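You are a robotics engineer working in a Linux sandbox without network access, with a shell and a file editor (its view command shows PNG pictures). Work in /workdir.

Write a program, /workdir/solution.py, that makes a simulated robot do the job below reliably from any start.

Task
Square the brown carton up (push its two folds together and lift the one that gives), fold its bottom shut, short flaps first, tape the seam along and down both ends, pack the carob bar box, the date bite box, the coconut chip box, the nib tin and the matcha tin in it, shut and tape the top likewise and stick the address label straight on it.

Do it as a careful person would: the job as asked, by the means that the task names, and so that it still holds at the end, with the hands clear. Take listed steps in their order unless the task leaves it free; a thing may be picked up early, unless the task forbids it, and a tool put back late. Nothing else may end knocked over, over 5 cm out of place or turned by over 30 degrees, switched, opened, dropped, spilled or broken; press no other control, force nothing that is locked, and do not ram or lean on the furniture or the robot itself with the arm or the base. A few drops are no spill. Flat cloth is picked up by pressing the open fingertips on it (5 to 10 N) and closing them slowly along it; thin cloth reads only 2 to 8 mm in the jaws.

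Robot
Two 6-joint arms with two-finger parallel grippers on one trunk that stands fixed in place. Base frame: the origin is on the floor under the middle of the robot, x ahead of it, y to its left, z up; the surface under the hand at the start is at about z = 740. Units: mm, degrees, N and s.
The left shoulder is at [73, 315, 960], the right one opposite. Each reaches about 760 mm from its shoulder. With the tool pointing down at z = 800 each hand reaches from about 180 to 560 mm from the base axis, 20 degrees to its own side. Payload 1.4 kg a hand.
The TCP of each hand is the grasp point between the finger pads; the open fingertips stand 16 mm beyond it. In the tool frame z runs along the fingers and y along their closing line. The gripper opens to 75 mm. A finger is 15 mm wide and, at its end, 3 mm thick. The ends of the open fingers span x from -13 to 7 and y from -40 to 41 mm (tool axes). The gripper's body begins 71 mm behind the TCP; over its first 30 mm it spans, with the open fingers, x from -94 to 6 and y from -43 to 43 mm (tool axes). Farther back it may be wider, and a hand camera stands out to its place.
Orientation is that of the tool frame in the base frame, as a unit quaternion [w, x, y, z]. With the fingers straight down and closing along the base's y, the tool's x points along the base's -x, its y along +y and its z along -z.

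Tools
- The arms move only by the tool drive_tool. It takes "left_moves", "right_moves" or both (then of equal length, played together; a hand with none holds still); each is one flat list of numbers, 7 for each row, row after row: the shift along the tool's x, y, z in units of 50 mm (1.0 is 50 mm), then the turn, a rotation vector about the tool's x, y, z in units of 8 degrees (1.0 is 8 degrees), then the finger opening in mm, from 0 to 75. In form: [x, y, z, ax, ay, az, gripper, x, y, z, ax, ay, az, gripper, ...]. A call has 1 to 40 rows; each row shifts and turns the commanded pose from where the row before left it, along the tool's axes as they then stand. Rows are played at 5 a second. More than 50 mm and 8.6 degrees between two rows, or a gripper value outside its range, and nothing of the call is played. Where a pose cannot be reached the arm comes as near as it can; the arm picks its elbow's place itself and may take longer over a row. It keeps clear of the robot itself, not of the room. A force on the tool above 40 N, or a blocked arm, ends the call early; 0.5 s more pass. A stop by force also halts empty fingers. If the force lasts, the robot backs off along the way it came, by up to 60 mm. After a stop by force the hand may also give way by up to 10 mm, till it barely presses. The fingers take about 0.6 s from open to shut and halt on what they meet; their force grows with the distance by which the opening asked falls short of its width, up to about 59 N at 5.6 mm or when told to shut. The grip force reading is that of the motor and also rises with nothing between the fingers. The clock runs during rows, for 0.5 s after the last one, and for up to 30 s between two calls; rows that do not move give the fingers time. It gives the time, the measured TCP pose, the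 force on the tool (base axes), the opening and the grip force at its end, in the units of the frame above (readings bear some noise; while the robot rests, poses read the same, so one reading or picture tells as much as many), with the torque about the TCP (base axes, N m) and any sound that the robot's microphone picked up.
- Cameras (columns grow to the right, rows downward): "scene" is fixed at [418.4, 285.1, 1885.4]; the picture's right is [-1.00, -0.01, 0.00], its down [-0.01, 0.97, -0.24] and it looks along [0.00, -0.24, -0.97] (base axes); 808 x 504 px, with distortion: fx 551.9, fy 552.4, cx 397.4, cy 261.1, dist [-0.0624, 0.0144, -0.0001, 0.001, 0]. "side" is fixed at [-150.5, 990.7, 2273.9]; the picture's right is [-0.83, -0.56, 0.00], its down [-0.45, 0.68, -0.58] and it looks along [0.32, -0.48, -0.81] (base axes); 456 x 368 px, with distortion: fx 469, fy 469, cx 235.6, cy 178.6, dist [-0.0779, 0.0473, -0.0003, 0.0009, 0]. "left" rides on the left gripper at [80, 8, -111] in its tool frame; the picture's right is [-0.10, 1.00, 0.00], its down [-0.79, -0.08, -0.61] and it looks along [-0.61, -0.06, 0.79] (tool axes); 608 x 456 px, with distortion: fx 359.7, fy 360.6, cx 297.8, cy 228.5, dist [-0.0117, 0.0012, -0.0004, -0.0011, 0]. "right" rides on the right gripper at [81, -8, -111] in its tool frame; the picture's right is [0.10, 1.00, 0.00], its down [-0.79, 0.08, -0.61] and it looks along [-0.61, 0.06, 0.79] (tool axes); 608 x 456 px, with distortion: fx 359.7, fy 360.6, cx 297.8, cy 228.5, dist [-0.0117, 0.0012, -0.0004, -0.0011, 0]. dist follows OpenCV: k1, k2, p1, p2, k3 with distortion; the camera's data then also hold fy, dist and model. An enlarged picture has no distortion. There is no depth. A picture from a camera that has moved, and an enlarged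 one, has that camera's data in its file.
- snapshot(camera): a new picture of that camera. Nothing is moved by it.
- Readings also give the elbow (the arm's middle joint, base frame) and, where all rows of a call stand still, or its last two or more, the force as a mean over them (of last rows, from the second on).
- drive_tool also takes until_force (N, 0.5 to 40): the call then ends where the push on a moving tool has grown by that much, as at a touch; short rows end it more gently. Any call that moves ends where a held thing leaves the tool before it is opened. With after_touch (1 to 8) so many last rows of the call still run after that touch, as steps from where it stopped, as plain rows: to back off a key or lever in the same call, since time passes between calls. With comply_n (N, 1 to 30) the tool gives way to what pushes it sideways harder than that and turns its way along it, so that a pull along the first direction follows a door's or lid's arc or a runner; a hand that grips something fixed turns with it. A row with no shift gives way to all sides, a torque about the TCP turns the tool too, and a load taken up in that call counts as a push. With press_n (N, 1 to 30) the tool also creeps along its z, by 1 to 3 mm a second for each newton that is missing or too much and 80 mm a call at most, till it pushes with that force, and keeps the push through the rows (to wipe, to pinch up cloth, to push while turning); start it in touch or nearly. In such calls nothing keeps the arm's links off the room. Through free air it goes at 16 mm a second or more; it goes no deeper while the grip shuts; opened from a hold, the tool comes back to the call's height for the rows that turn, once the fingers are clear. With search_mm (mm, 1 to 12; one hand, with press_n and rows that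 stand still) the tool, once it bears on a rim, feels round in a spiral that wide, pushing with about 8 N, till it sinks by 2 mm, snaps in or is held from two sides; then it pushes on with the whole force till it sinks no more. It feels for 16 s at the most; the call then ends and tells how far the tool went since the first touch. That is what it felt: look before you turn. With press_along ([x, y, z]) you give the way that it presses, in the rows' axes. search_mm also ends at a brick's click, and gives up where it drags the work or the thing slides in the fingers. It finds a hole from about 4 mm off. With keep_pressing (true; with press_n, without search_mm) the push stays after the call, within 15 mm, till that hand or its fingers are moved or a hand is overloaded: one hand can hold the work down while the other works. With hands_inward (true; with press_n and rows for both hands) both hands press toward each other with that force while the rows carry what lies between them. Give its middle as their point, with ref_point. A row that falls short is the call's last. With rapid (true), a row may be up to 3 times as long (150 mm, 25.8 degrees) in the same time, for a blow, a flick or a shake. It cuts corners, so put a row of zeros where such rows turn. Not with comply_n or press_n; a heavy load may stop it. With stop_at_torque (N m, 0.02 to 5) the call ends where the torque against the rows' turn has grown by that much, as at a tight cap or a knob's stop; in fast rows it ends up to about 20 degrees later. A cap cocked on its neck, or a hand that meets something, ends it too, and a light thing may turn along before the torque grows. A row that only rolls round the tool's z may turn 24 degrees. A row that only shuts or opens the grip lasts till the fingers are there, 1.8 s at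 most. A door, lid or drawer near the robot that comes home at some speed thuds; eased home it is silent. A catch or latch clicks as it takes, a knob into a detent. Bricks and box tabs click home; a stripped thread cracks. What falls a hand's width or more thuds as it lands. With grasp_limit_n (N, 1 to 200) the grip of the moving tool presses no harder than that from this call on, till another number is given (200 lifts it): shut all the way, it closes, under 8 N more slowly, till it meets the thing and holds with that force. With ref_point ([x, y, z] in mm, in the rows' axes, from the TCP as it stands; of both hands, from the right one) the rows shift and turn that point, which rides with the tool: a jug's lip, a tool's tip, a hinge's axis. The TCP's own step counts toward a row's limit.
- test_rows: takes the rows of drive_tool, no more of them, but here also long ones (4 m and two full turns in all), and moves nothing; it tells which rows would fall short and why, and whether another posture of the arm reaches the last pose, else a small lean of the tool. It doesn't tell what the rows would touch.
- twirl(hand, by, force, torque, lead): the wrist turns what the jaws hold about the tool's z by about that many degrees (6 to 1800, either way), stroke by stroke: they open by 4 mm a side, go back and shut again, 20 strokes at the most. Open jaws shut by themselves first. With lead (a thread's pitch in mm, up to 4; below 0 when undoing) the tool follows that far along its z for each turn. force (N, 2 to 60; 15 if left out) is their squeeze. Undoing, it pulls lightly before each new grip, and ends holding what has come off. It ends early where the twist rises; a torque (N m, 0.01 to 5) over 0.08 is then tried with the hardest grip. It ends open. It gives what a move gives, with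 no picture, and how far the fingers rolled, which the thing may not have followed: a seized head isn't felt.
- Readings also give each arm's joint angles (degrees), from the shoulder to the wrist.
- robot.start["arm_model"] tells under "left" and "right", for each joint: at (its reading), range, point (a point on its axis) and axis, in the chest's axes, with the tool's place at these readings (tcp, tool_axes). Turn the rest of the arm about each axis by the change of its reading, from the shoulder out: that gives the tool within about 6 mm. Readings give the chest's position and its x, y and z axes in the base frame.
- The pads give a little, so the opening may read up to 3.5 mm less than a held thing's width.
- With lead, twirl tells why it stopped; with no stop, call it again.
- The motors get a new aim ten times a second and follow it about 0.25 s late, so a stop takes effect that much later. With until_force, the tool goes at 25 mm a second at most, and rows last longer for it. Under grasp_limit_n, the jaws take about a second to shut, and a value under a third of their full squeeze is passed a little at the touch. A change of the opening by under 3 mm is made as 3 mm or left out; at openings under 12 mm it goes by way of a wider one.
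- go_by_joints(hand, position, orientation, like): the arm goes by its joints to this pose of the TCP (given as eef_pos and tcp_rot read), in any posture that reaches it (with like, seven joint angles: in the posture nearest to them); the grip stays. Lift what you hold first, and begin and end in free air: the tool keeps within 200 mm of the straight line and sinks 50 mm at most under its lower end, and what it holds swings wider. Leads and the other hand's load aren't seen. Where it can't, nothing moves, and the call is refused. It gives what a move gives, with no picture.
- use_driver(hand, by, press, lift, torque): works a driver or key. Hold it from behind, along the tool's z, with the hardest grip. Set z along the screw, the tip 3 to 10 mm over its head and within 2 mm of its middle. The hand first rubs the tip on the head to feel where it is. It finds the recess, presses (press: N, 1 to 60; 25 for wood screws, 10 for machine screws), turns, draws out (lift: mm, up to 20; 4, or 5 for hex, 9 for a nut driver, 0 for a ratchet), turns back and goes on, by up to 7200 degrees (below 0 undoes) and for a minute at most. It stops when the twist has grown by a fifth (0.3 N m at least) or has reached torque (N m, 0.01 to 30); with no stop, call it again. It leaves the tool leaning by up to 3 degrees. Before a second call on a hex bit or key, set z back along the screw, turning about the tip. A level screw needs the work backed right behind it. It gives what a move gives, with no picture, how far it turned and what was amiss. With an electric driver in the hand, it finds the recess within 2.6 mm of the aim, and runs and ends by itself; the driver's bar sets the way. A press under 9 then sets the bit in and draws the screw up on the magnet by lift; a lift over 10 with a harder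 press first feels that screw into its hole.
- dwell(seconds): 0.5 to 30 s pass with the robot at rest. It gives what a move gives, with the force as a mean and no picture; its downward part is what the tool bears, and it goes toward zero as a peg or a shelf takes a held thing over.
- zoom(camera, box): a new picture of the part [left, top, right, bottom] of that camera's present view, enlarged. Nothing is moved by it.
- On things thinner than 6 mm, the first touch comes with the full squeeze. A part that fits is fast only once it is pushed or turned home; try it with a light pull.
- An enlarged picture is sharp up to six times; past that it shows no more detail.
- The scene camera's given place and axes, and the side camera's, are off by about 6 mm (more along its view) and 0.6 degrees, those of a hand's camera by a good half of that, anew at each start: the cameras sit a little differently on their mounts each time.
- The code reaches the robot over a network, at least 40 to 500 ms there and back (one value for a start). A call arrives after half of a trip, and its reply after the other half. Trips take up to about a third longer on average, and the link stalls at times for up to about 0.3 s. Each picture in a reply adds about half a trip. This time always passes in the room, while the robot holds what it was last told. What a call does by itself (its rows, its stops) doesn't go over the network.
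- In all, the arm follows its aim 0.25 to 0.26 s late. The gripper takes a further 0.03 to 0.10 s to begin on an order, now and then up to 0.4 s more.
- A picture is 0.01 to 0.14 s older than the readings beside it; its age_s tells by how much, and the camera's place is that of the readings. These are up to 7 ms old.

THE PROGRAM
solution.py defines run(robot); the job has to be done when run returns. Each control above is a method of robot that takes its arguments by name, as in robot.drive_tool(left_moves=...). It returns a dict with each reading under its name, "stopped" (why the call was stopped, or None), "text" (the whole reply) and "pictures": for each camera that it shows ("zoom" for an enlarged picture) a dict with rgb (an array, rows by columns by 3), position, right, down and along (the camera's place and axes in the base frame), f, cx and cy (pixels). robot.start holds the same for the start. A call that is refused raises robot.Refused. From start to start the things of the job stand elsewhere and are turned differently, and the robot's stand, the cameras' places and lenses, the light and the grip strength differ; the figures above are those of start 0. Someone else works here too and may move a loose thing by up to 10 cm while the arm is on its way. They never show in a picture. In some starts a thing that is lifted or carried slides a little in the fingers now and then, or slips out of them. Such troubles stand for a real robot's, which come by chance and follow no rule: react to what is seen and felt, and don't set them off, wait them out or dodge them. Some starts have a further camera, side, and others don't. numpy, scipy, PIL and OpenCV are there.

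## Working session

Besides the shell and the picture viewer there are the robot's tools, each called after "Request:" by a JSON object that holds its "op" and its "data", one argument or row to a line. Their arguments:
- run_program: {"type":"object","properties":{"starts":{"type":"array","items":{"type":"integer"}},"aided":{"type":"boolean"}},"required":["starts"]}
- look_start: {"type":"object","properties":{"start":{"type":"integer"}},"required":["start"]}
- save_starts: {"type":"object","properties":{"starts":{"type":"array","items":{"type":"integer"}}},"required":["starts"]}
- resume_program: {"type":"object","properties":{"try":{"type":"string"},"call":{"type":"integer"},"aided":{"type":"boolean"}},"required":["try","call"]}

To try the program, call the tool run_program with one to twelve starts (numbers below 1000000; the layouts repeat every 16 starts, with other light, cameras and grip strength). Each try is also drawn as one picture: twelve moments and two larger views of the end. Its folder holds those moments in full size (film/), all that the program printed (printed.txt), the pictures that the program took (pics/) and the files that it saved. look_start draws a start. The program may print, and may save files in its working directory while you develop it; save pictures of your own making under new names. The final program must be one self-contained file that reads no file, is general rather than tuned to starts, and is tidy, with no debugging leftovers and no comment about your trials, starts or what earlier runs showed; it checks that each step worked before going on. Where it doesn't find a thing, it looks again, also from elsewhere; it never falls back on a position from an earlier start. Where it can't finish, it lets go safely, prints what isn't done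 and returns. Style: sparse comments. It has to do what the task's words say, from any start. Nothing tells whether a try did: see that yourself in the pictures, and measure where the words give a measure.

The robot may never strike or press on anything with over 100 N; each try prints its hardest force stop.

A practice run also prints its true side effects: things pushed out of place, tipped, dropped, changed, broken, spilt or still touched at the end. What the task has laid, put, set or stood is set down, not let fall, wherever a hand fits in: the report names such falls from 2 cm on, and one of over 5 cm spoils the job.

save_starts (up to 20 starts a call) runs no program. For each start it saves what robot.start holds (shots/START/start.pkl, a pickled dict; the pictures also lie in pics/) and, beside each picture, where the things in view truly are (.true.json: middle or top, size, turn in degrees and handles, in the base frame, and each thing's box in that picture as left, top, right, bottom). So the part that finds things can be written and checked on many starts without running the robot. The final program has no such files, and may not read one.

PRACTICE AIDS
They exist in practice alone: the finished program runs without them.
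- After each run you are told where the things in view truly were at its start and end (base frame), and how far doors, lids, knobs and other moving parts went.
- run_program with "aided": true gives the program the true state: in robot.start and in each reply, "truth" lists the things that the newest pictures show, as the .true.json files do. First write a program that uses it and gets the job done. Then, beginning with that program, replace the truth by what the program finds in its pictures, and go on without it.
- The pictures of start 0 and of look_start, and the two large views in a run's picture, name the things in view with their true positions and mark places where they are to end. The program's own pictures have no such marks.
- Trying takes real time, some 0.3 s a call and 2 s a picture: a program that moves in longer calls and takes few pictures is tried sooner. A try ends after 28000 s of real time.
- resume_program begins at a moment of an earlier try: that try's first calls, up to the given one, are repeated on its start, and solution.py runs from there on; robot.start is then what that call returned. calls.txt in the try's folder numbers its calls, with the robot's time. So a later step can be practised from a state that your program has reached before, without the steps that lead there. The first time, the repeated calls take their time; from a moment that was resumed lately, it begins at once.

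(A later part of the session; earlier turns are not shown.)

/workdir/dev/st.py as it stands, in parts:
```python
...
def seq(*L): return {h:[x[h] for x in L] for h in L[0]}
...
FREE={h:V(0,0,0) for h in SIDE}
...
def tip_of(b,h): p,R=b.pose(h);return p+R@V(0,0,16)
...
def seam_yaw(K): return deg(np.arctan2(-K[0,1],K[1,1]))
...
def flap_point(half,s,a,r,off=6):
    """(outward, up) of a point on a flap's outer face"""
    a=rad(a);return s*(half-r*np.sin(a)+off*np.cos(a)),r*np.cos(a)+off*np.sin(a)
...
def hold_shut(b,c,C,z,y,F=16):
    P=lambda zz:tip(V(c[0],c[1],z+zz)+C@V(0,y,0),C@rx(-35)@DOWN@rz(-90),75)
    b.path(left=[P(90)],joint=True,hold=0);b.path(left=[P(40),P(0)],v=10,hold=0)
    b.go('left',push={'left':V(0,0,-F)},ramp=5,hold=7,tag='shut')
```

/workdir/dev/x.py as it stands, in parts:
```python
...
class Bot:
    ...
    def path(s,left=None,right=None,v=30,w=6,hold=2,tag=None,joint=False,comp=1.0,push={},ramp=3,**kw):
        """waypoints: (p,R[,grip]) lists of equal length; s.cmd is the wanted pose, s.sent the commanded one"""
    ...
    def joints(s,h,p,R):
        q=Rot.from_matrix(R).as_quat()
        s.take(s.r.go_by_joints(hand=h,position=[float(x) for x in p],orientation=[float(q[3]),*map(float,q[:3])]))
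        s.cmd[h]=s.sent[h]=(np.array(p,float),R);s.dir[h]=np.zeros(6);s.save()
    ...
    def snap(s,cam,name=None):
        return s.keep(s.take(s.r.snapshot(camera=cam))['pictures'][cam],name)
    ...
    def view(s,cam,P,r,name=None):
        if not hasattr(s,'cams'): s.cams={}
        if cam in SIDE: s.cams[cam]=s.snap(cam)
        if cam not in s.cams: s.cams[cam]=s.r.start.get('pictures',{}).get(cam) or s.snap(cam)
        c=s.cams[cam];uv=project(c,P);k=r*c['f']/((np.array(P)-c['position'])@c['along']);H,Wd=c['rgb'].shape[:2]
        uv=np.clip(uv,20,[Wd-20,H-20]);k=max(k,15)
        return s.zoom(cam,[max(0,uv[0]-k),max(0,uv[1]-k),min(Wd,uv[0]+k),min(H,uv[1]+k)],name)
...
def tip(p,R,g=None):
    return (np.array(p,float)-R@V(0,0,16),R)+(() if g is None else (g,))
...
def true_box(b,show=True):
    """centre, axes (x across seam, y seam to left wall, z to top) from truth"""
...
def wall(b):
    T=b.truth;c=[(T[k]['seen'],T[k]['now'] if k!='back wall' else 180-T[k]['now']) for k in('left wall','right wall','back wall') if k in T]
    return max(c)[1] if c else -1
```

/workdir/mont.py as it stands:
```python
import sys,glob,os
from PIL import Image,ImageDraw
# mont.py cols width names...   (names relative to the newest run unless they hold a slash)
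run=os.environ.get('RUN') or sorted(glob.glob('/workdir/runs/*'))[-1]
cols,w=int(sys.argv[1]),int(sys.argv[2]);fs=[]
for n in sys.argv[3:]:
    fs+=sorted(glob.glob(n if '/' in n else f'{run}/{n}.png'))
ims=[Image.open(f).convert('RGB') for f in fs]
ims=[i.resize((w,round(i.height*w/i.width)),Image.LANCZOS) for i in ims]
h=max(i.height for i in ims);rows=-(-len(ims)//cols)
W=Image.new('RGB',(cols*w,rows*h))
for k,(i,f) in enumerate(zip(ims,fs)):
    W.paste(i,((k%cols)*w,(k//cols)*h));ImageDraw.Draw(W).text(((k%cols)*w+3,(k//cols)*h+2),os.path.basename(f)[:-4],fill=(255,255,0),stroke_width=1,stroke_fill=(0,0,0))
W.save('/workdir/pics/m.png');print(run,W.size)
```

View /workdir/pics/m.png

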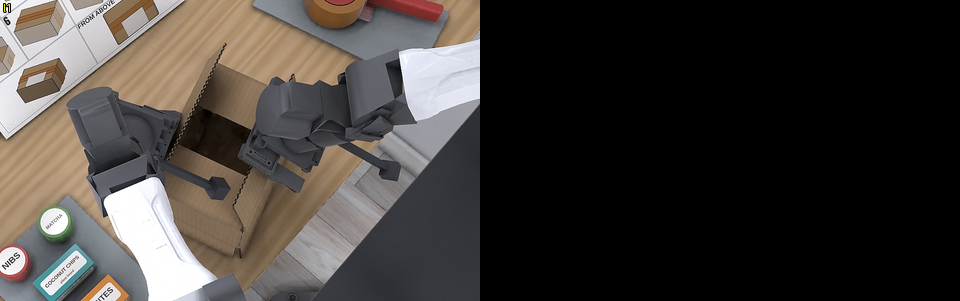

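```bash
cd /workdir && cat > solution.py <<'E'
import sys;sys.path.insert(0,'/workdir/dev')
from st import *
def run(robot):
    b=Bot(robot);C=rz(15);o=V(390,-33,917)
    def ang():
        b.snap('scene');b.snap('side');print('     ',[b.truth[s+' bottom flap']['now'] for s in('front','back','left','right')],wall(b))
    W=lambda x,z:{'left':tip(o+C@V(x+8,0,z+8),C@rx(-50)@DOWN,0),'right':tip(o+C@V(-x-4,-10,z+4),C@ry(-35)@DOWN,75)}
    for x,F in((80,0),(70,0),(60,0),(50,0),(40,0),(40,3),(40,6),(40,9)):
        b.path(**seq(W(x,60)),v=5,push={'left':C@V(-F,0,0),'right':C@V(F,0,0)},hold=4,tag=f'{x} {F}');ang()
    b.view('side',o,160,'a');b.snap('left','b')
E
```

```text
(no output)
```

Request:
{"op": "resume_program", "data": {
  "try": "042_start9",
  "call": 66,
  "aided": true
}}

```text
start 9: the program ran to its end; ended at 144 s after 27 calls; force stops 0; side effects: parcel front bottom is still touched; picture: runs/043_start9/film.png
truly, at the start (base frame, mm): brown carton middle [396.0, -24.0, 742.0], turned -99.0 degrees; carob bar box middle [319.0, 270.0, 764.0], turned -92.0 degrees; brown carton inside top [352.0, -18.0, 818.0], turned -99.0 degrees; date bite box middle [399.0, 267.0, 766.0], turned -92.0 degrees; coconut chip box middle [474.0, 265.0, 766.0], turned -92.0 degrees; nib tin middle [547.0, 308.0, 767.0], turned -92.0 degrees; matcha tin middle [544.0, 218.0, 767.0], turned -92.0 degrees; address label middle [749.0, -386.0, 815.0], turned -64.0 degrees; brown carton front bottom flap middle [308.0, -11.0, 742.0], turned to 0.0 degrees (shut 90.0, open 0.0); brown carton left bottom flap middle [317.0, 23.0, 748.0], turned to 0.0 degrees (shut 90.0, open 0.0); brown carton back bottom flap middle [285.0, -159.0,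 751.0], turned to 0.0 degrees (shut 90.0, open 0.0); brown carton left wall middle [401.0, 10.0, 748.0], turned to 2.0 degrees (shut 90.0, open 0.0); brown carton back wall middle [373.0, -172.0, 751.0], turned to 178.0 degrees (shut 90.0, open 0.0); brown carton front top flap middle [484.0, -38.0, 742.0], turned to 0.0 degrees (shut 90.0, open 0.0); brown carton left top flap middle [485.0, -3.0, 748.0], turned to 0.0 degrees (shut 90.0, open 0.0); brown carton back top flap middle [461.0, -186.0, 751.0], turned to 0.0 degrees (shut 90.0, open 0.0)
truly, at the end (base frame, mm): brown carton middle [369.0, -38.0, 868.0], turned -74.0 degrees; carob bar box middle [319.0, 270.0, 764.0], turned -92.0 degrees; brown carton inside top [443.0, -17.0, 912.0], turned -74.0 degrees; date bite box middle [399.0, 267.0, 766.0], turned -92.0 degrees; coconut chip box middle [474.0, 265.0, 766.0], turned -92.0 degrees; nib tin middle [547.0, 308.0, 767.0], turned -92.0 degrees; matcha tin middle [544.0, 218.0, 767.0], turned -92.0 degrees; address label middle [749.0, -386.0, 815.0], turned -64.0 degrees; brown carton front bottom flap middle [370.0, -38.0, 957.0], turned to 0.9 degrees (shut 90.0, open 0.0); brown carton left bottom flap middle [422.0, 50.0, 916.0], turned to 87.6 degrees (shut 90.0, open 0.0); brown carton back bottom flap middle [514.0, -3.0, 955.0], turned to 8.5 degrees (shut 90.0, open 0.0); brown carton right bottom flap middle [466.0, -90.0, 913.0], turned to 91.8 degrees (shut 90.0, open 0.0); brown carton left wall middle [413.0, 87.0, 867.0], turned to 87.4 degrees (shut 90.0, open 0.0); brown carton back wall middle [518.0, -2.0, 866.0], turned to 92.6 degrees (shut 90.0, open 0.0); brown carton right wall middle [474.0, -128.0, 867.0], turned to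 87.4 degrees (shut 90.0, open 0.0); brown carton front top flap middle [368.0, -38.0, 779.0], turned to 1.0 degrees (shut 90.0, open 0.0)
truly, parts that move: brown carton front bottom flap turns from 90 (shut) to 0 (open) degrees: 0 at the start, 0 to 14.9 on the way, 0.9 at the end; brown carton left bottom flap turns from 90 (shut) to 0 (open) degrees: 0 at the start, 0 to 87.8 on the way, 87.6 at the end; brown carton back bottom flap turns from 90 (shut) to 0 (open) degrees: 0 at the start, 0 to 30.8 on the way, 8.5 at the end; brown carton left wall turns from 90 (shut) to 0 (open) degrees: 2 at the start, 2 to 88.4 on the way, 87.4 at the end; brown carton back wall turns from 90 (shut) to 0 (open) degrees: 178 at the start, 91.6 to 178 on the way, 92.6 at the end; brown carton front top flap turns from 90 (shut) to 0 (open) degrees: 0 at the start, 0 to 1.1 on the way, 1 at the end; brown carton left top flap turns from 90 (shut) to 0 (open) degrees: 0 at the start, 0 to 1.3 on the way, 1.3 at the end; brown carton back top flap turns from 90 (shut) to 0 (open) degrees: 0 at the start, 0 to 1.1 on the way, 1.1 at the end
resumed at 66 err 0.6
[80 0] #67 | l 473,2,992 e1,1,-3 r1 F0,1,-4 w0 | r 301,-67,991 e-2,0,-3 r0 F-4,-4,-4 w75
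      [0.3, 1.4, 87.5, 92.1] 88.4
[70 0] #70 | l 465,2,994 e3,2,-1 r1 F8,-1,1 w0 | r 308,-64,992 e-4,0,-2 r1 F-5,-4,-2 w75
      [1.8, 1.9, 87.5, 92.0] 87.6
[60 0] #73 | l 463,1,994 e10,5,-1 r2 F10,-1,1 w0 | r 314,-62,989 e-8,0,-5 r2 F-6,-4,-3 w75
      [4.7, 5.3, 87.5, 92.0] 87.4
[50 0] #76 | l 460,1,994 e17,7,-1 r3 F11,-1,1 w0 | r 318,-62,987 e-13,-3,-8 r3 F-7,-4,-4 w75
      [6.8, 9.1, 87.5, 92.0] 87.4
[40 0] #79 | l 456,1,994 e23,10,-1 r5 F11,0,1 w0 | r 323,-62,983 e-18,-6,-11 r5 F-9,-5,-3 w75
      [9.2, 13.3, 87.5, 92.0] 87.5
[40 3] #82 | l 453,-1,994 e20,7,-2 r5 F10,1,0 w0 | r 325,-63,985 e-16,-6,-9 r4 F-9,-5,-2 w75
      [10.4, 16.3, 87.6, 92.0] 87.5
[40 6] #85 | l 450,-5,993 e16,4,-2 r4 F11,1,0 w0 | r 328,-63,987 e-13,-7,-7 r4 F-9,-5,-2 w75
      [12.6, 20.3, 87.7, 92.0] 87.5
[40 9] #88 | l 436,-16,1002 e3,-7,6 r3 F13,0,1 w0 | r 332,-64,990 e-9,-8,-4 r3 F-10,-5,-2 w75
      [0.8, 8.5, 87.8, 91.8] 87.4
```

```bash
cd /workdir && python mont.py 2 560 a b
```

```text
/workdir/runs/043_start9 (1120, 458)
```

View /workdir/pics/m.png

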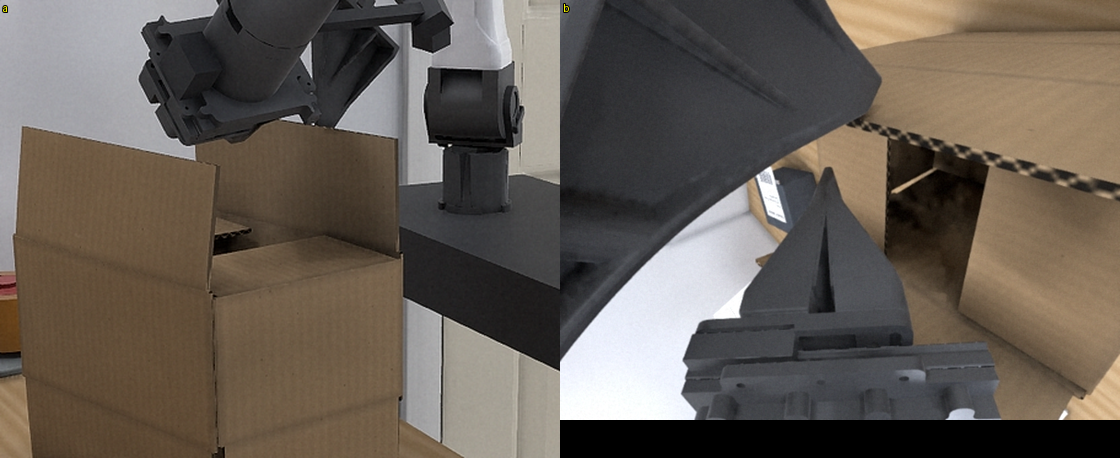

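```bash
cd /workdir && cat >> dev/st.py <<'E'
def fold_long(b,c,C,z,look=False):
    o=V(c[0],c[1],z);S={'left':1,'right':-1};Y={'left':0,'right':-10}
    R={'left':C@rx(-50)@DOWN,'right':C@ry(-35)@DOWN};G={'left':0,'right':75}
    def W(h,a,out=0,up=0):
        x,zz=flap_point(76.7,1,a,np.interp(a,[30,90],[55,50]),9 if h=='left' else 6)
        return tip(o+C@V(S[h]*(x+out),Y[h],zz+up),R[h],G[h])
    b.path(**{h:[W(h,0,20,55)] for h in S},joint=True,hold=0)
    b.path(**{h:[W(h,0,20),W(h,0,0)] for h in S},v=10)
    F={h:3 for h in S};A={h:0 for h in S}
    for i in range(16):
        T={h:min(A[h]+15,96) for h in S}
        b.path(**{h:[W(h,T[h])] for h in S},v=8,hold=2,ramp=2,push={h:C@V(-S[h]*np.cos(rad(T[h]-8)),0,-np.sin(rad(T[h]-8)))*F[h] for h in S})
        o_=''
        for h in S:
            x,_,zz=C.T@(tip_of(b,h)-o);x=76.7-S[h]*x;r=np.hypot(x,zz);a=deg(np.arctan2(x,zz)+np.arcsin(min(1,(9 if h=='left' else 6)/r)))
            o_+=f' | F{F[h]:.0f} a{a:.0f} r{r:.0f}'
            F[h]=np.clip(F[h]+(T[h]-a-3)*.25,2,16);A[h]=a
        if look: b.snap('scene');b.snap('side');print(o_,[b.truth[s+' bottom flap']['now'] for s in('back','front')])
        if min(A.values())>86: break
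    if look:true_box(b);b.view('scene',o,220,'l1')
    b.path(**{h:[W(h,70),W(h,45,10,15),W(h,20,10,55)] for h in S},v=15,push=FREE)
E
```

```text
(no output)
```

```bash
cd /workdir && cat > solution.py <<'E'
import sys;sys.path.insert(0,'/workdir/dev')
from st import *
def run(robot):
    b=Bot(robot);c,K=true_box(b)
    fold_long(b,c,rz(seam_yaw(K)),917,True);c,K=true_box(b);assert b.truth['front bottom flap']['now']>35
    b.joints('right',V(300,-330,1000),ry(-20)@DOWN)
    hold_shut(b,c,rz(seam_yaw(K)),919,60);true_box(b);b.view('scene',c,220,'l2');b.view('side',c,220,'l3');b.snap('left','l4')
E
```

```text
(no output)
```

Request:
{"op": "resume_program", "data": {
  "try": "041_start9",
  "call": 62,
  "aided": true
}}

```text
start 9: the program crashed; ended at 147 s after 38 calls; force stops 0; side effects: none; picture: runs/044_start9/film.png
truly, at the start (base frame, mm): brown carton middle [396.0, -24.0, 742.0], turned -99.0 degrees; carob bar box middle [319.0, 270.0, 764.0], turned -92.0 degrees; brown carton inside top [352.0, -18.0, 818.0], turned -99.0 degrees; date bite box middle [399.0, 267.0, 766.0], turned -92.0 degrees; coconut chip box middle [474.0, 265.0, 766.0], turned -92.0 degrees; nib tin middle [547.0, 308.0, 767.0], turned -92.0 degrees; matcha tin middle [544.0, 218.0, 767.0], turned -92.0 degrees; address label middle [749.0, -386.0, 815.0], turned -64.0 degrees; brown carton front bottom flap middle [308.0, -11.0, 742.0], turned to 0.0 degrees (shut 90.0, open 0.0); brown carton left bottom flap middle [317.0, 23.0, 748.0], turned to 0.0 degrees (shut 90.0, open 0.0); brown carton back bottom flap middle [285.0, -159.0, 751.0], turned to 0.0 degrees (shut 90.0, open 0.0); brown carton left wall middle [401.0, 10.0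, 748.0], turned to 2.0 degrees (shut 90.0, open 0.0); brown carton back wall middle [373.0, -172.0, 751.0], turned to 178.0 degrees (shut 90.0, open 0.0); brown carton front top flap middle [484.0, -38.0, 742.0], turned to 0.0 degrees (shut 90.0, open 0.0); brown carton left top flap middle [485.0, -3.0, 748.0], turned to 0.0 degrees (shut 90.0, open 0.0); brown carton back top flap middle [461.0, -186.0, 751.0], turned to 0.0 degrees (shut 90.0, open 0.0)
truly, at the end (base frame, mm): brown carton middle [375.0, -39.0, 866.0], turned -74.0 degrees; carob bar box middle [319.0, 270.0, 764.0], turned -92.0 degrees; brown carton inside top [448.0, -18.0, 911.0], turned -74.0 degrees; date bite box middle [399.0, 267.0, 766.0], turned -92.0 degrees; coconut chip box middle [474.0, 265.0, 766.0], turned -92.0 degrees; nib tin middle [547.0, 308.0, 767.0], turned -92.0 degrees; matcha tin middle [544.0, 218.0, 767.0], turned -92.0 degrees; address label middle [749.0, -386.0, 815.0], turned -64.0 degrees; brown carton back bottom flap middle [496.0, -11.0, 942.0], turned to 49.2 degrees (shut 90.0, open 0.0); brown carton front bottom flap middle [375.0, -39.0, 955.0], turned to 1.4 degrees (shut 90.0, open 0.0); brown carton left bottom flap middle [428.0, 49.0, 913.0], turned to 89.8 degrees (shut 90.0, open 0.0); brown carton right bottom flap middle [471.0, -92.0, 912.0], turned to 91.8 degrees (shut 90.0, open 0.0); brown carton back wall middle [524.0, -4.0, 866.0], turned to 92.6 degrees (shut 90.0, open 0.0); brown carton left wall middle [419.0, 86.0, 866.0], turned to 87.4 degrees (shut 90.0, open 0.0); brown carton right wall middle [480.0, -129.0, 866.0], turned to 87.4 degrees (shut 90.0, open 0.0); brown carton back top flap middle [523.0, -4.0, 778.0], turned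 to 1.3 degrees (shut 90.0, open 0.0)
truly, parts that move: brown carton front bottom flap turns from 90 (shut) to 0 (open) degrees: 0 at the start, 0 to 13.4 on the way, 1.4 at the end; brown carton left bottom flap turns from 90 (shut) to 0 (open) degrees: 0 at the start, 0 to 90.1 on the way, 89.8 at the end; brown carton back bottom flap turns from 90 (shut) to 0 (open) degrees: 0 at the start, 0 to 90.3 on the way, 49.2 at the end; brown carton left wall turns from 90 (shut) to 0 (open) degrees: 2 at the start, 2 to 88.4 on the way, 87.4 at the end; brown carton back wall turns from 90 (shut) to 0 (open) degrees: 178 at the start, 91.6 to 178 on the way, 92.6 at the end; brown carton front top flap turns from 90 (shut) to 0 (open) degrees: 0 at the start, -3 to 1 on the way, -3 at the end; brown carton left top flap turns from 90 (shut) to 0 (open) degrees: 0 at the start, 0 to 1.3 on the way, 1.3 at the end; brown carton back top flap turns from 90 (shut) to 0 (open) degrees: 0 at the start, 0 to 3.1 on the way, 1.3 at the end
resumed at 62 err 0.7
    box 391,-33,866 seam 15 roll 0 top [   0    0 -100] n 10 bb1 fb0 lb88 rb92 lt1 rt-0 lw88 rw88
 | F3 a10 r52 | F3 a10 r50 [6.8, 6.3]
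 | F4 a13 r52 | F3 a14 r43 [10.4, 8.7]
 | F6 a17 r52 | F6 a16 r41 [14.1, 9.7]
 | F8 a21 r51 | F8 a18 r38 [17.7, 10.9]
 | F10 a26 r51 | F10 a21 r34 [22.2, 11.8]
 | F12 a37 r49 | F13 a24 r31 [35.8, 12.6]
 | F12 a57 r44 | F15 a31 r27 [59.6, 13.4]
 | F10 a86 r51 | F16 a64 r43 [83.3, 3.4]
 | F5 a106 r49 | F11 a102 r42 [90.3, 7.2]
    box 442,-18,865 seam 15 roll 0 top [   0    0 -100] n 9 bb90 fb7 lb90 rb92 ft-3 lw87 rw87
    box 449,-22,865 seam 15 roll 0 top [   0    0 -100] n 9 bb49 fb1 lb90 rb92 bt1 lw87 rw87
Traceback (most recent call last):
  File "solution.py", line 5, in run
    fold_long(b,c,rz(seam_yaw(K)),917,True);c,K=true_box(b);assert b.truth['front bottom flap']['now']>35
                                                                   ^^^^^^^^^^^^^^^^^^^^^^^^^^^^^^^^^^^^^^
AssertionError
```

```bash
cd /workdir && python mont.py 2 480 'l?'
```

```text
/workdir/runs/044_start9 (960, 301)
```

View /workdir/pics/m.png

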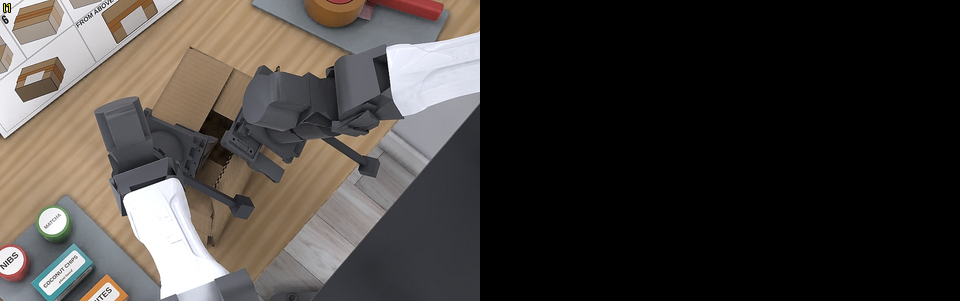

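```bash
cd /workdir; ls; ls runs | tail -5; cat dev/core.py; cat dev/x.py
```

```text
dev
mont.py
p.sh
pics
runs
shots
solution.py
start0
top.py
040_start9
041_start9
042_start9
043_start9
044_start9
import numpy as np
import cv2
from scipy.spatial.transform import Rotation as Rot

rad, deg = np.radians, np.degrees
UP = np.array([0.0, 0.0, 1.0])
DOWN = np.diag([-1.0, 1.0, -1.0])
SIDE = {"left": 1, "right": -1}
LOW = np.array([-148, -88, 2, -88, 2, -118.0])
HIGH = np.array([173, 118, 175, 88, 178, 118.0])


def V(*a):
    return np.array(a, float)


def unit(v):
    return np.asarray(v, float) / np.linalg.norm(v)


def turn(axis, angle):
    return Rot.from_rotvec(unit(axis) * rad(angle)).as_matrix()


def rx(a):
    c, s = np.cos(rad(a)), np.sin(rad(a))
    return np.array([[1, 0, 0], [0, c, -s], [0, s, c]])


def ry(a):
    c, s = np.cos(rad(a)), np.sin(rad(a))
    return np.array([[c, 0, s], [0, 1, 0], [-s, 0, c]])


def rz(a):
    c, s = np.cos(rad(a)), np.sin(rad(a))
    return np.array([[c, -s, 0], [s, c, 0], [0, 0, 1]])


def rotvec(R):
    return deg(Rot.from_matrix(R).as_rotvec())


def from_rotvec(v):
    return Rot.from_rotvec(rad(v)).as_matrix()


def wrap(a, period=360.0):
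    return (a + period / 2) % period - period / 2


def tool(z, x):
    """Tool axes with the fingers along z and the camera's side towards x."""
    z = unit(z)
    x = unit(np.asarray(x, float) - z * (z @ x))
    return np.column_stack([x, np.cross(z, x), z])


def ik(hand, p, R):
    """Joint angles for a TCP pose and their least margin to a limit, in degrees."""
    s = SIDE[hand]
    w = p - R @ V(44, 0, 166.3) - V(60, 300 * s, 960)
    yaw = deg(np.arctan2(w[1], w[0]))
    N = rz(-yaw) @ R @ DOWN
    b = deg(np.arcsin(np.clip(-N[1, 2], -1, 1)))
    pitch = deg(np.arctan2(N[0, 2], N[2, 2]))
    c = deg(np.arctan2(N[1, 0], N[1, 1]))
    r = np.hypot(w[0], w[1]) - 20 + 74 * np.sin(rad(pitch))
    h = w[2] + 74 * np.cos(rad(pitch))
    d = np.hypot(r, h)
    dd = np.clip(d, 20, 516.2)
    bend = deg(np.arccos((dd * dd - 264 ** 2 - 252.24 ** 2) / (2 * 264 * 252.24)))
    q2 = deg(np.arctan2(r, h) - np.arccos((dd * dd + 264 ** 2 - 252.24 ** 2) / (2 * 264 * dd)))
    q3 = bend + 13.76
    q = V(-s * yaw, q2, q3, wrap(pitch + 180 - q2 - q3), 90 + s * b, s * c)
    return q, min(np.min(q - LOW), np.min(HIGH - q), (512 - d) / 1.5)


def links(hand, q):
    """Shoulder, elbow, wrist pitch, wrist centre, TCP and tool axes for joint angles."""
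    s = SIDE[hand]
    Z = rz(-s * q[0])
    a = V(60, 300 * s, 960) + Z @ V(20, 0, 0)
    b = a + Z @ ry(q[1]) @ V(0, 0, 264)
    c = b + Z @ ry(q[1] + q[2] - 90) @ V(245, 0, 60)
    P = Z @ ry(q[1] + q[2] + q[3] - 180)
    w = c + P @ V(0, 0, -74)
    R = P @ rx(s * (q[4] - 90)) @ rz(s * q[5]) @ DOWN
    return a, b, c, w, w + R @ V(44, 0, 166.3), R


def project(c, P):
    d = np.asarray(P, float) - c["position"]
    z = np.maximum(d @ c["along"], 1e-3)
    x, y = d @ c["right"] / z, d @ c["down"] / z
    if c.get("dist") is not None:
        k1, k2, p1, p2, k3 = c["dist"]
        r = np.minimum(x * x + y * y, 2.5)
        g = 1 + k1 * r + k2 * r * r + k3 * r ** 3
        x, y = x * g + 2 * p1 * x * y + p2 * (r + 2 * x * x), y * g + p1 * (r + 2 * y * y) + 2 * p2 * x * y
    return np.stack([c["cx"] + c["f"] * x, c["cy"] + c.get("fy", c["f"]) * y], -1)


def rays(c, uv):
    uv = np.asarray(uv, float)
    n = np.stack([(uv[..., 0] - c["cx"]) / c["f"], (uv[..., 1] - c["cy"]) / c.get("fy", c["f"])], -1)
    if c.get("dist") is not None:
        n = cv2.undistortPoints(n.reshape(-1, 1, 2), np.eye(3), np.asarray(c["dist"], float)).reshape(n.shape)
    return n[..., :1] * c["right"] + n[..., 1:] * c["down"] + c["along"]


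def on_plane(c, uv, z):
    d = rays(c, uv)
    return c["position"] + d * ((z - c["position"][2]) / d[..., 2:])


def jacobian(hand, q):
    """TCP velocity (m) and spin for one radian of each joint."""
    p, R = links(hand, q)[4:]
    J = np.zeros((6, 6))
    for i in range(6):
        p1, R1 = links(hand, q + 0.01 * np.eye(6)[i])[4:]
        D = R1 @ R.T
        J[:, i] = np.r_[(p1 - p) / 1000, D[2, 1], D[0, 2], D[1, 0]] / rad(0.01)
    return J
"""experiment harness"""
import sys, pickle, os, re
sys.path.insert(0,'/workdir/dev')
from core import *
from PIL import Image
np.set_printoptions(precision=1,suppress=True,linewidth=200)
def I(v): return ','.join(str(int(round(x))) for x in v)
class Bot:
    calls=-1
    def __init__(s,robot):
        s.r=robot; s.truth={}; s.cmd={}; s.n=0; s.take(robot.start)
        s.grip={h:float(np.clip(robot.start[h+'_gripper_width'],0,75)) for h in SIDE}
        for h in SIDE:
            s.cmd[h]=s.pose(h)
            if robot.start[h+'_finger_force']>8: s.grip[h]=0
        s.sent=dict(s.cmd);s.dir={h:np.zeros(6) for h in SIDE};s.mem={}
        if robot.start['time_s']>0:
            import glob
            flat=lambda k:np.r_[k[0],k[1],k[2]]
            key=flat(s.key());best=(1e9,None)
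            for f in sorted(glob.glob('/workdir/runs/*/state.pkl'))[::-1][:80]:
                with open(f,'rb') as fh:
                    try:
                        while 1:
                            k,v=pickle.load(fh);e=np.abs(flat(k)-key).sum()
                            if e<best[0]-1e-6: best=(e,v)
                    except EOFError: pass
            if best[0]<6: s.cmd,s.sent,s.dir,s.grip,s.calls,s.mem=best[1]
            print('resumed at',s.calls,'err',round(best[0],2))
            assert best[0]<6
    def key(s): return (s.last['time_s'],tuple(s.last['left_eef_pos']),tuple(s.last['right_eef_pos']))
    def save(s):
        with open('state.pkl','ab') as f: pickle.dump((s.key(),(s.cmd,s.sent,s.dir,s.grip,s.calls,s.mem)),f)
    def take(s,r):
        s.calls+=1
        if 'left_eef_pos' in r: s.last=r
        for t in r.get('truth') or []: s.truth[t['name'].replace('brown carton ','')]=dict(t,seen=s.calls)
        return r
    def pose(s,h):
        q=s.last[h+'_tcp_rot']
        return np.array(s.last[h+'_eef_pos']),Rot.from_quat([q[1],q[2],q[3],q[0]]).as_matrix()
    def force(s,h): return np.array(s.last.get(h+'_mean force',s.last[h+'_wrist_force']))
    def state(s,tag='',hs=SIDE):
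        o=f"[{tag}] #{s.calls}"
        for h in hs:
            p,R=s.pose(h);c,C=s.cmd[h]
            o+=f" | {h[0]} {I(p)} e{I(p-c)} r{np.linalg.norm(rotvec(R@C.T)):.0f} F{I(s.force(h))} w{s.last[h+'_gripper_width']:.0f}"
        if s.last.get('stopped'): o+=' STOP '+('touch' if 'as was asked' in s.last['stopped'] else s.last['stopped'][:150])
        for l in s.last['text'].split('\n'):
            if not l.startswith(('left_','right_','chest','time_s','left joints','right joints','truth','stopped','stops so far')): o+=' ## '+l[:200]
        print(o)
    def path(s,left=None,right=None,v=30,w=6,hold=2,tag=None,joint=False,comp=1.0,push={},ramp=3,**kw):
        """waypoints: (p,R[,grip]) lists of equal length; s.cmd is the wanted pose, s.sent the commanded one"""
        W={h:x for h,x in (('left',left),('right',right)) if x}
        n=max(len(x) for x in W.values())
        cur={h:s.cmd[h] for h in W}; g=dict(s.grip); seq=[]
        for i in range(n):
            k=1;T={}
            for h in W:
                x=W[h][min(i,len(W[h])-1)]
                p=cur[h][0] if x[0] is None else np.array(x[0],float);R=cur[h][1] if x[1] is None else x[1]
                if len(x)>2: g[h]=x[2]
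                T[h]=(p,R,rotvec(cur[h][1].T@R))
                k=max(k,int(np.ceil(np.linalg.norm(p-cur[h][0])/v-1e-6)),int(np.ceil(np.linalg.norm(T[h][2])/w-1e-6)))
            for j in range(1,k+1):
                row={}
                for h in W:
                    p0,R0=cur[h];p,R,rv=T[h]
                    if joint:
                        q0=ik(h,p0,R0)[0];row[h]=(*links(h,q0+(ik(h,p,R)[0]-q0)*j/k)[4:],g[h])
                    else: row[h]=(p0+(p-p0)*j/k,R0@from_rotvec(rv*j/k),g[h])
                seq.append(row)
            for h in W: cur[h]=T[h][:2]
        seq+=[seq[-1]]*hold
        for h in W:
            m=[ik(h,*x[h][:2])[1] for x in seq]
            if min(m)<0: x=seq[int(np.argmin(m))][h];print('  !! reach',h,round(min(m),1),x[0],ik(h,*x[:2])[0])
        sent=dict(s.sent);d=dict(s.dir);q0={h:ik(h,*s.cmd[h])[0] for h in W};rows=[]
        w0=dict(s.mem.setdefault('push',{h:np.zeros(6) for h in SIDE}))
        for h,x in push.items(): s.mem['push'][h]=np.r_[x,np.zeros(6)][:6]
        for i,row in enumerate(seq):
            to={};k=1
            for h in W:
                q=ik(h,*row[h][:2])[0];d[h]=np.clip(d[h]+(q-q0[h])/0.12,-1,1);q0[h]=q
                f=V(.27,.95+.003*(np.hypot(*(links(h,q)[3][:2]-V(60,300*SIDE[h])))-330),.87,.72,.6,.55)
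                wr=w0[h]+(s.mem['push'][h]-w0[h])*min(1,(i+1)/min(ramp,len(seq)))
                ff=deg(jacobian(h,q).T@wr/V(78,80,80,28,11,10)) if wr.any() else 0
                to[h]=links(h,np.clip(q+ff+comp*f*d[h],LOW+3,HIGH-3))[4:]
                k=max(k,int(np.linalg.norm(to[h][0]-sent[h][0])/49)+1,int(np.linalg.norm(rotvec(sent[h][1].T@to[h][1]))/8.4)+1)
            for j in range(k):
                o={}
                for h in W:
                    dp=(to[h][0]-sent[h][0])/(k-j);rv=rotvec(sent[h][1].T@to[h][1])/(k-j)
                    r=list(sent[h][1].T@dp/50)+list(rv/8)+[row[h][2]]
                    new=(sent[h][0]+dp,sent[h][1]@from_rotvec(rv))
                    o[h]=(np.round(r,7),sent[h],new,row[h][:2],d[h]);sent[h]=new
                rows.append(o)
        ok=True
        for a in range(0,len(rows),40):
            part=rows[a:a+40]
            r=s.take(s.r.drive_tool(**{h+'_moves':[float(x) for o in part for x in o[h][0]] for h in W},**kw))
            m=re.search(r'in row (\d+)',r['stopped'] or '');k=min(int(m.group(1)),len(part))-1 if m else -1
            for h in W:
                row,s0,s1,want,dd=part[k][h];s.sent[h]=s1;s.cmd[h]=want;s.dir[h]=dd;s.grip[h]=row[6]
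                if r['stopped'] or 'press_n' in kw or 'comply_n' in kw:
                    p,R=s.pose(h);e=s1[0]-s0[0]
                    if r['stopped'] and e@e>1e-6 and 'on the row' in r['stopped']: s.sent[h]=(s0[0]+e*((p-s0[0])@e)/(e@e),s1[1])
                    else: s.sent[h]=(p,R)
                    s.cmd[h]=(p,want[1])
            s.save()
            if 'out of reach' in r['text']:
                s.state('REACH',W)
                for h in W: s.joints(h,*s.pose(h))
                return False
            if r['stopped']: ok=False;break
        if tag or not ok: s.state(tag or 'stopped',W)
        return ok
    def go(s,h,p=None,R=None,g=None,**kw):
        return s.path(**{h:[(p,R) if g is None else (p,R,g)]},**kw)
    def shift(s,h,d,**kw): return s.go(h,s.cmd[h][0]+np.array(d,float),**kw)
    def joints(s,h,p,R):
        q=Rot.from_matrix(R).as_quat()
        s.take(s.r.go_by_joints(hand=h,position=[float(x) for x in p],orientation=[float(q[3]),*map(float,q[:3])]))
        s.cmd[h]=s.sent[h]=(np.array(p,float),R);s.dir[h]=np.zeros(6);s.save()
    def dwell(s,t): s.take(s.r.dwell(seconds=t));s.save()
    def keep(s,p,name):
        if name:
            Image.fromarray(p['rgb']).save(name+'.png');pickle.dump((p,dict(s.truth),{k:v for k,v in s.last.items() if k not in('pictures','truth')}),open(name+'.pkl','wb'))
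        return p
    def snap(s,cam,name=None):
        return s.keep(s.take(s.r.snapshot(camera=cam))['pictures'][cam],name)
    def zoom(s,cam,box,name=None):
        return s.keep(s.take(s.r.zoom(camera=cam,box=[int(x) for x in box]))['pictures']['zoom'],name)
    def view(s,cam,P,r,name=None):
        if not hasattr(s,'cams'): s.cams={}
        if cam in SIDE: s.cams[cam]=s.snap(cam)
        if cam not in s.cams: s.cams[cam]=s.r.start.get('pictures',{}).get(cam) or s.snap(cam)
        c=s.cams[cam];uv=project(c,P);k=r*c['f']/((np.array(P)-c['position'])@c['along']);H,Wd=c['rgb'].shape[:2]
        uv=np.clip(uv,20,[Wd-20,H-20]);k=max(k,15)
        return s.zoom(cam,[max(0,uv[0]-k),max(0,uv[1]-k),min(Wd,uv[0]+k),min(H,uv[1]+k)],name)
    def angles(s,tag='',cam=None):
        if cam: s.snap(cam)
        t=s.truth.get('brown carton')
        print('   ',tag,f"{I(t['centre'])} y{t['yaw']:.0f} t{t['tilt']}" if t else '',' '.join(''.join(w[0] for w in k.split()[:2])+f"{t['now']:.3g}" for k,t in sorted(s.truth.items(),key=lambda x:x[0].split()[1:2]) if 'now' in t and t.get('seen',0)>=s.calls-3))
def look_at(cam,target,hand='right',up=(1,0,0)):
    """tool pose that puts the hand camera at cam looking at target"""
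    al=V(-.61,0,.79);a=unit(np.array(target,float)-cam)
    A=tool(a,-np.array(up,float));B=tool(al,V(1,0,0))
    R=A@B.T
    return np.array(cam,float)-R@V(80,0,-111),R
def aim(hand,target,dirn,dist,xs,off=8):
    """tool pose whose camera sees target along dirn, off degrees from tool z; best roll among xs"""
    best=None
    for x in xs:
        R=tool(dirn,np.array(x,float))@ry(off)
        p=np.array(target,float)-unit(dirn)*dist-R@V(80,0,-111)
        m=ik(hand,p,R)[1]
        if best is None or m>best[0]: best=(m,p,R)
    return best
def tip(p,R,g=None):
    return (np.array(p,float)-R@V(0,0,16),R)+(() if g is None else (g,))
def parts(b,cam='scene'):
    if cam:b.snap(cam)
    return {k:np.array(t['centre']) for k,t in b.truth.items() if t['seen']>=b.calls-1 and 'centre' in t}
def true_box(b,show=True):
    """centre, axes (x across seam, y seam to left wall, z to top) from truth"""
    b.snap('scene');b.snap('side');P=parts(b,None);T=b.truth
    M={'brown carton':V(-76.5,0,0),'back wall':V(76.5,0,0),'left wall':V(0,111.5,0),'right wall':V(0,-111.5,0)}
    for e,s in(('top',1),('bottom',-1)):
        for n,d in(('front',V(-1,0,0)),('back',V(1,0,0)),('left',V(0,1,0)),('right',V(0,-1,0))):
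            k=f'{n} {e} flap'
            if k in P: a=rad(T[k]['now']);M[k]=d*(V(76.5,111.5,0)-36*np.sin(a))+V(0,0,s*(51+36*np.cos(a)))
    ks=[k for k in M if k in P];A=np.array([M[k] for k in ks]);B=np.array([P[k] for k in ks])
    U,S,Vt=np.linalg.svd((B-B.mean(0)).T@(A-A.mean(0)));R=U@Vt;d=np.linalg.det(R)
    c=B.mean(0)-R@A.mean(0)
    if show:print('    box',I(c),'seam',round(deg(np.arctan2(-R[0,1],R[1,1]))),'roll',round(deg(np.arcsin(R[2,1]))),'top',np.round(R[:,2]*100).astype(int),'n',len(ks),' '.join(''.join(w[0] for w in k.split()[:2])+f"{T[k]['now']:.0f}" for k in sorted(ks,key=lambda x:x.split()[1:2]+[x]) if 'now' in T[k] and k not in('back wall',)))
    return c,R
def wall(b):
    T=b.truth;c=[(T[k]['seen'],T[k]['now'] if k!='back wall' else 180-T[k]['now']) for k in('left wall','right wall','back wall') if k in T]
    return max(c)[1] if c else -1
```

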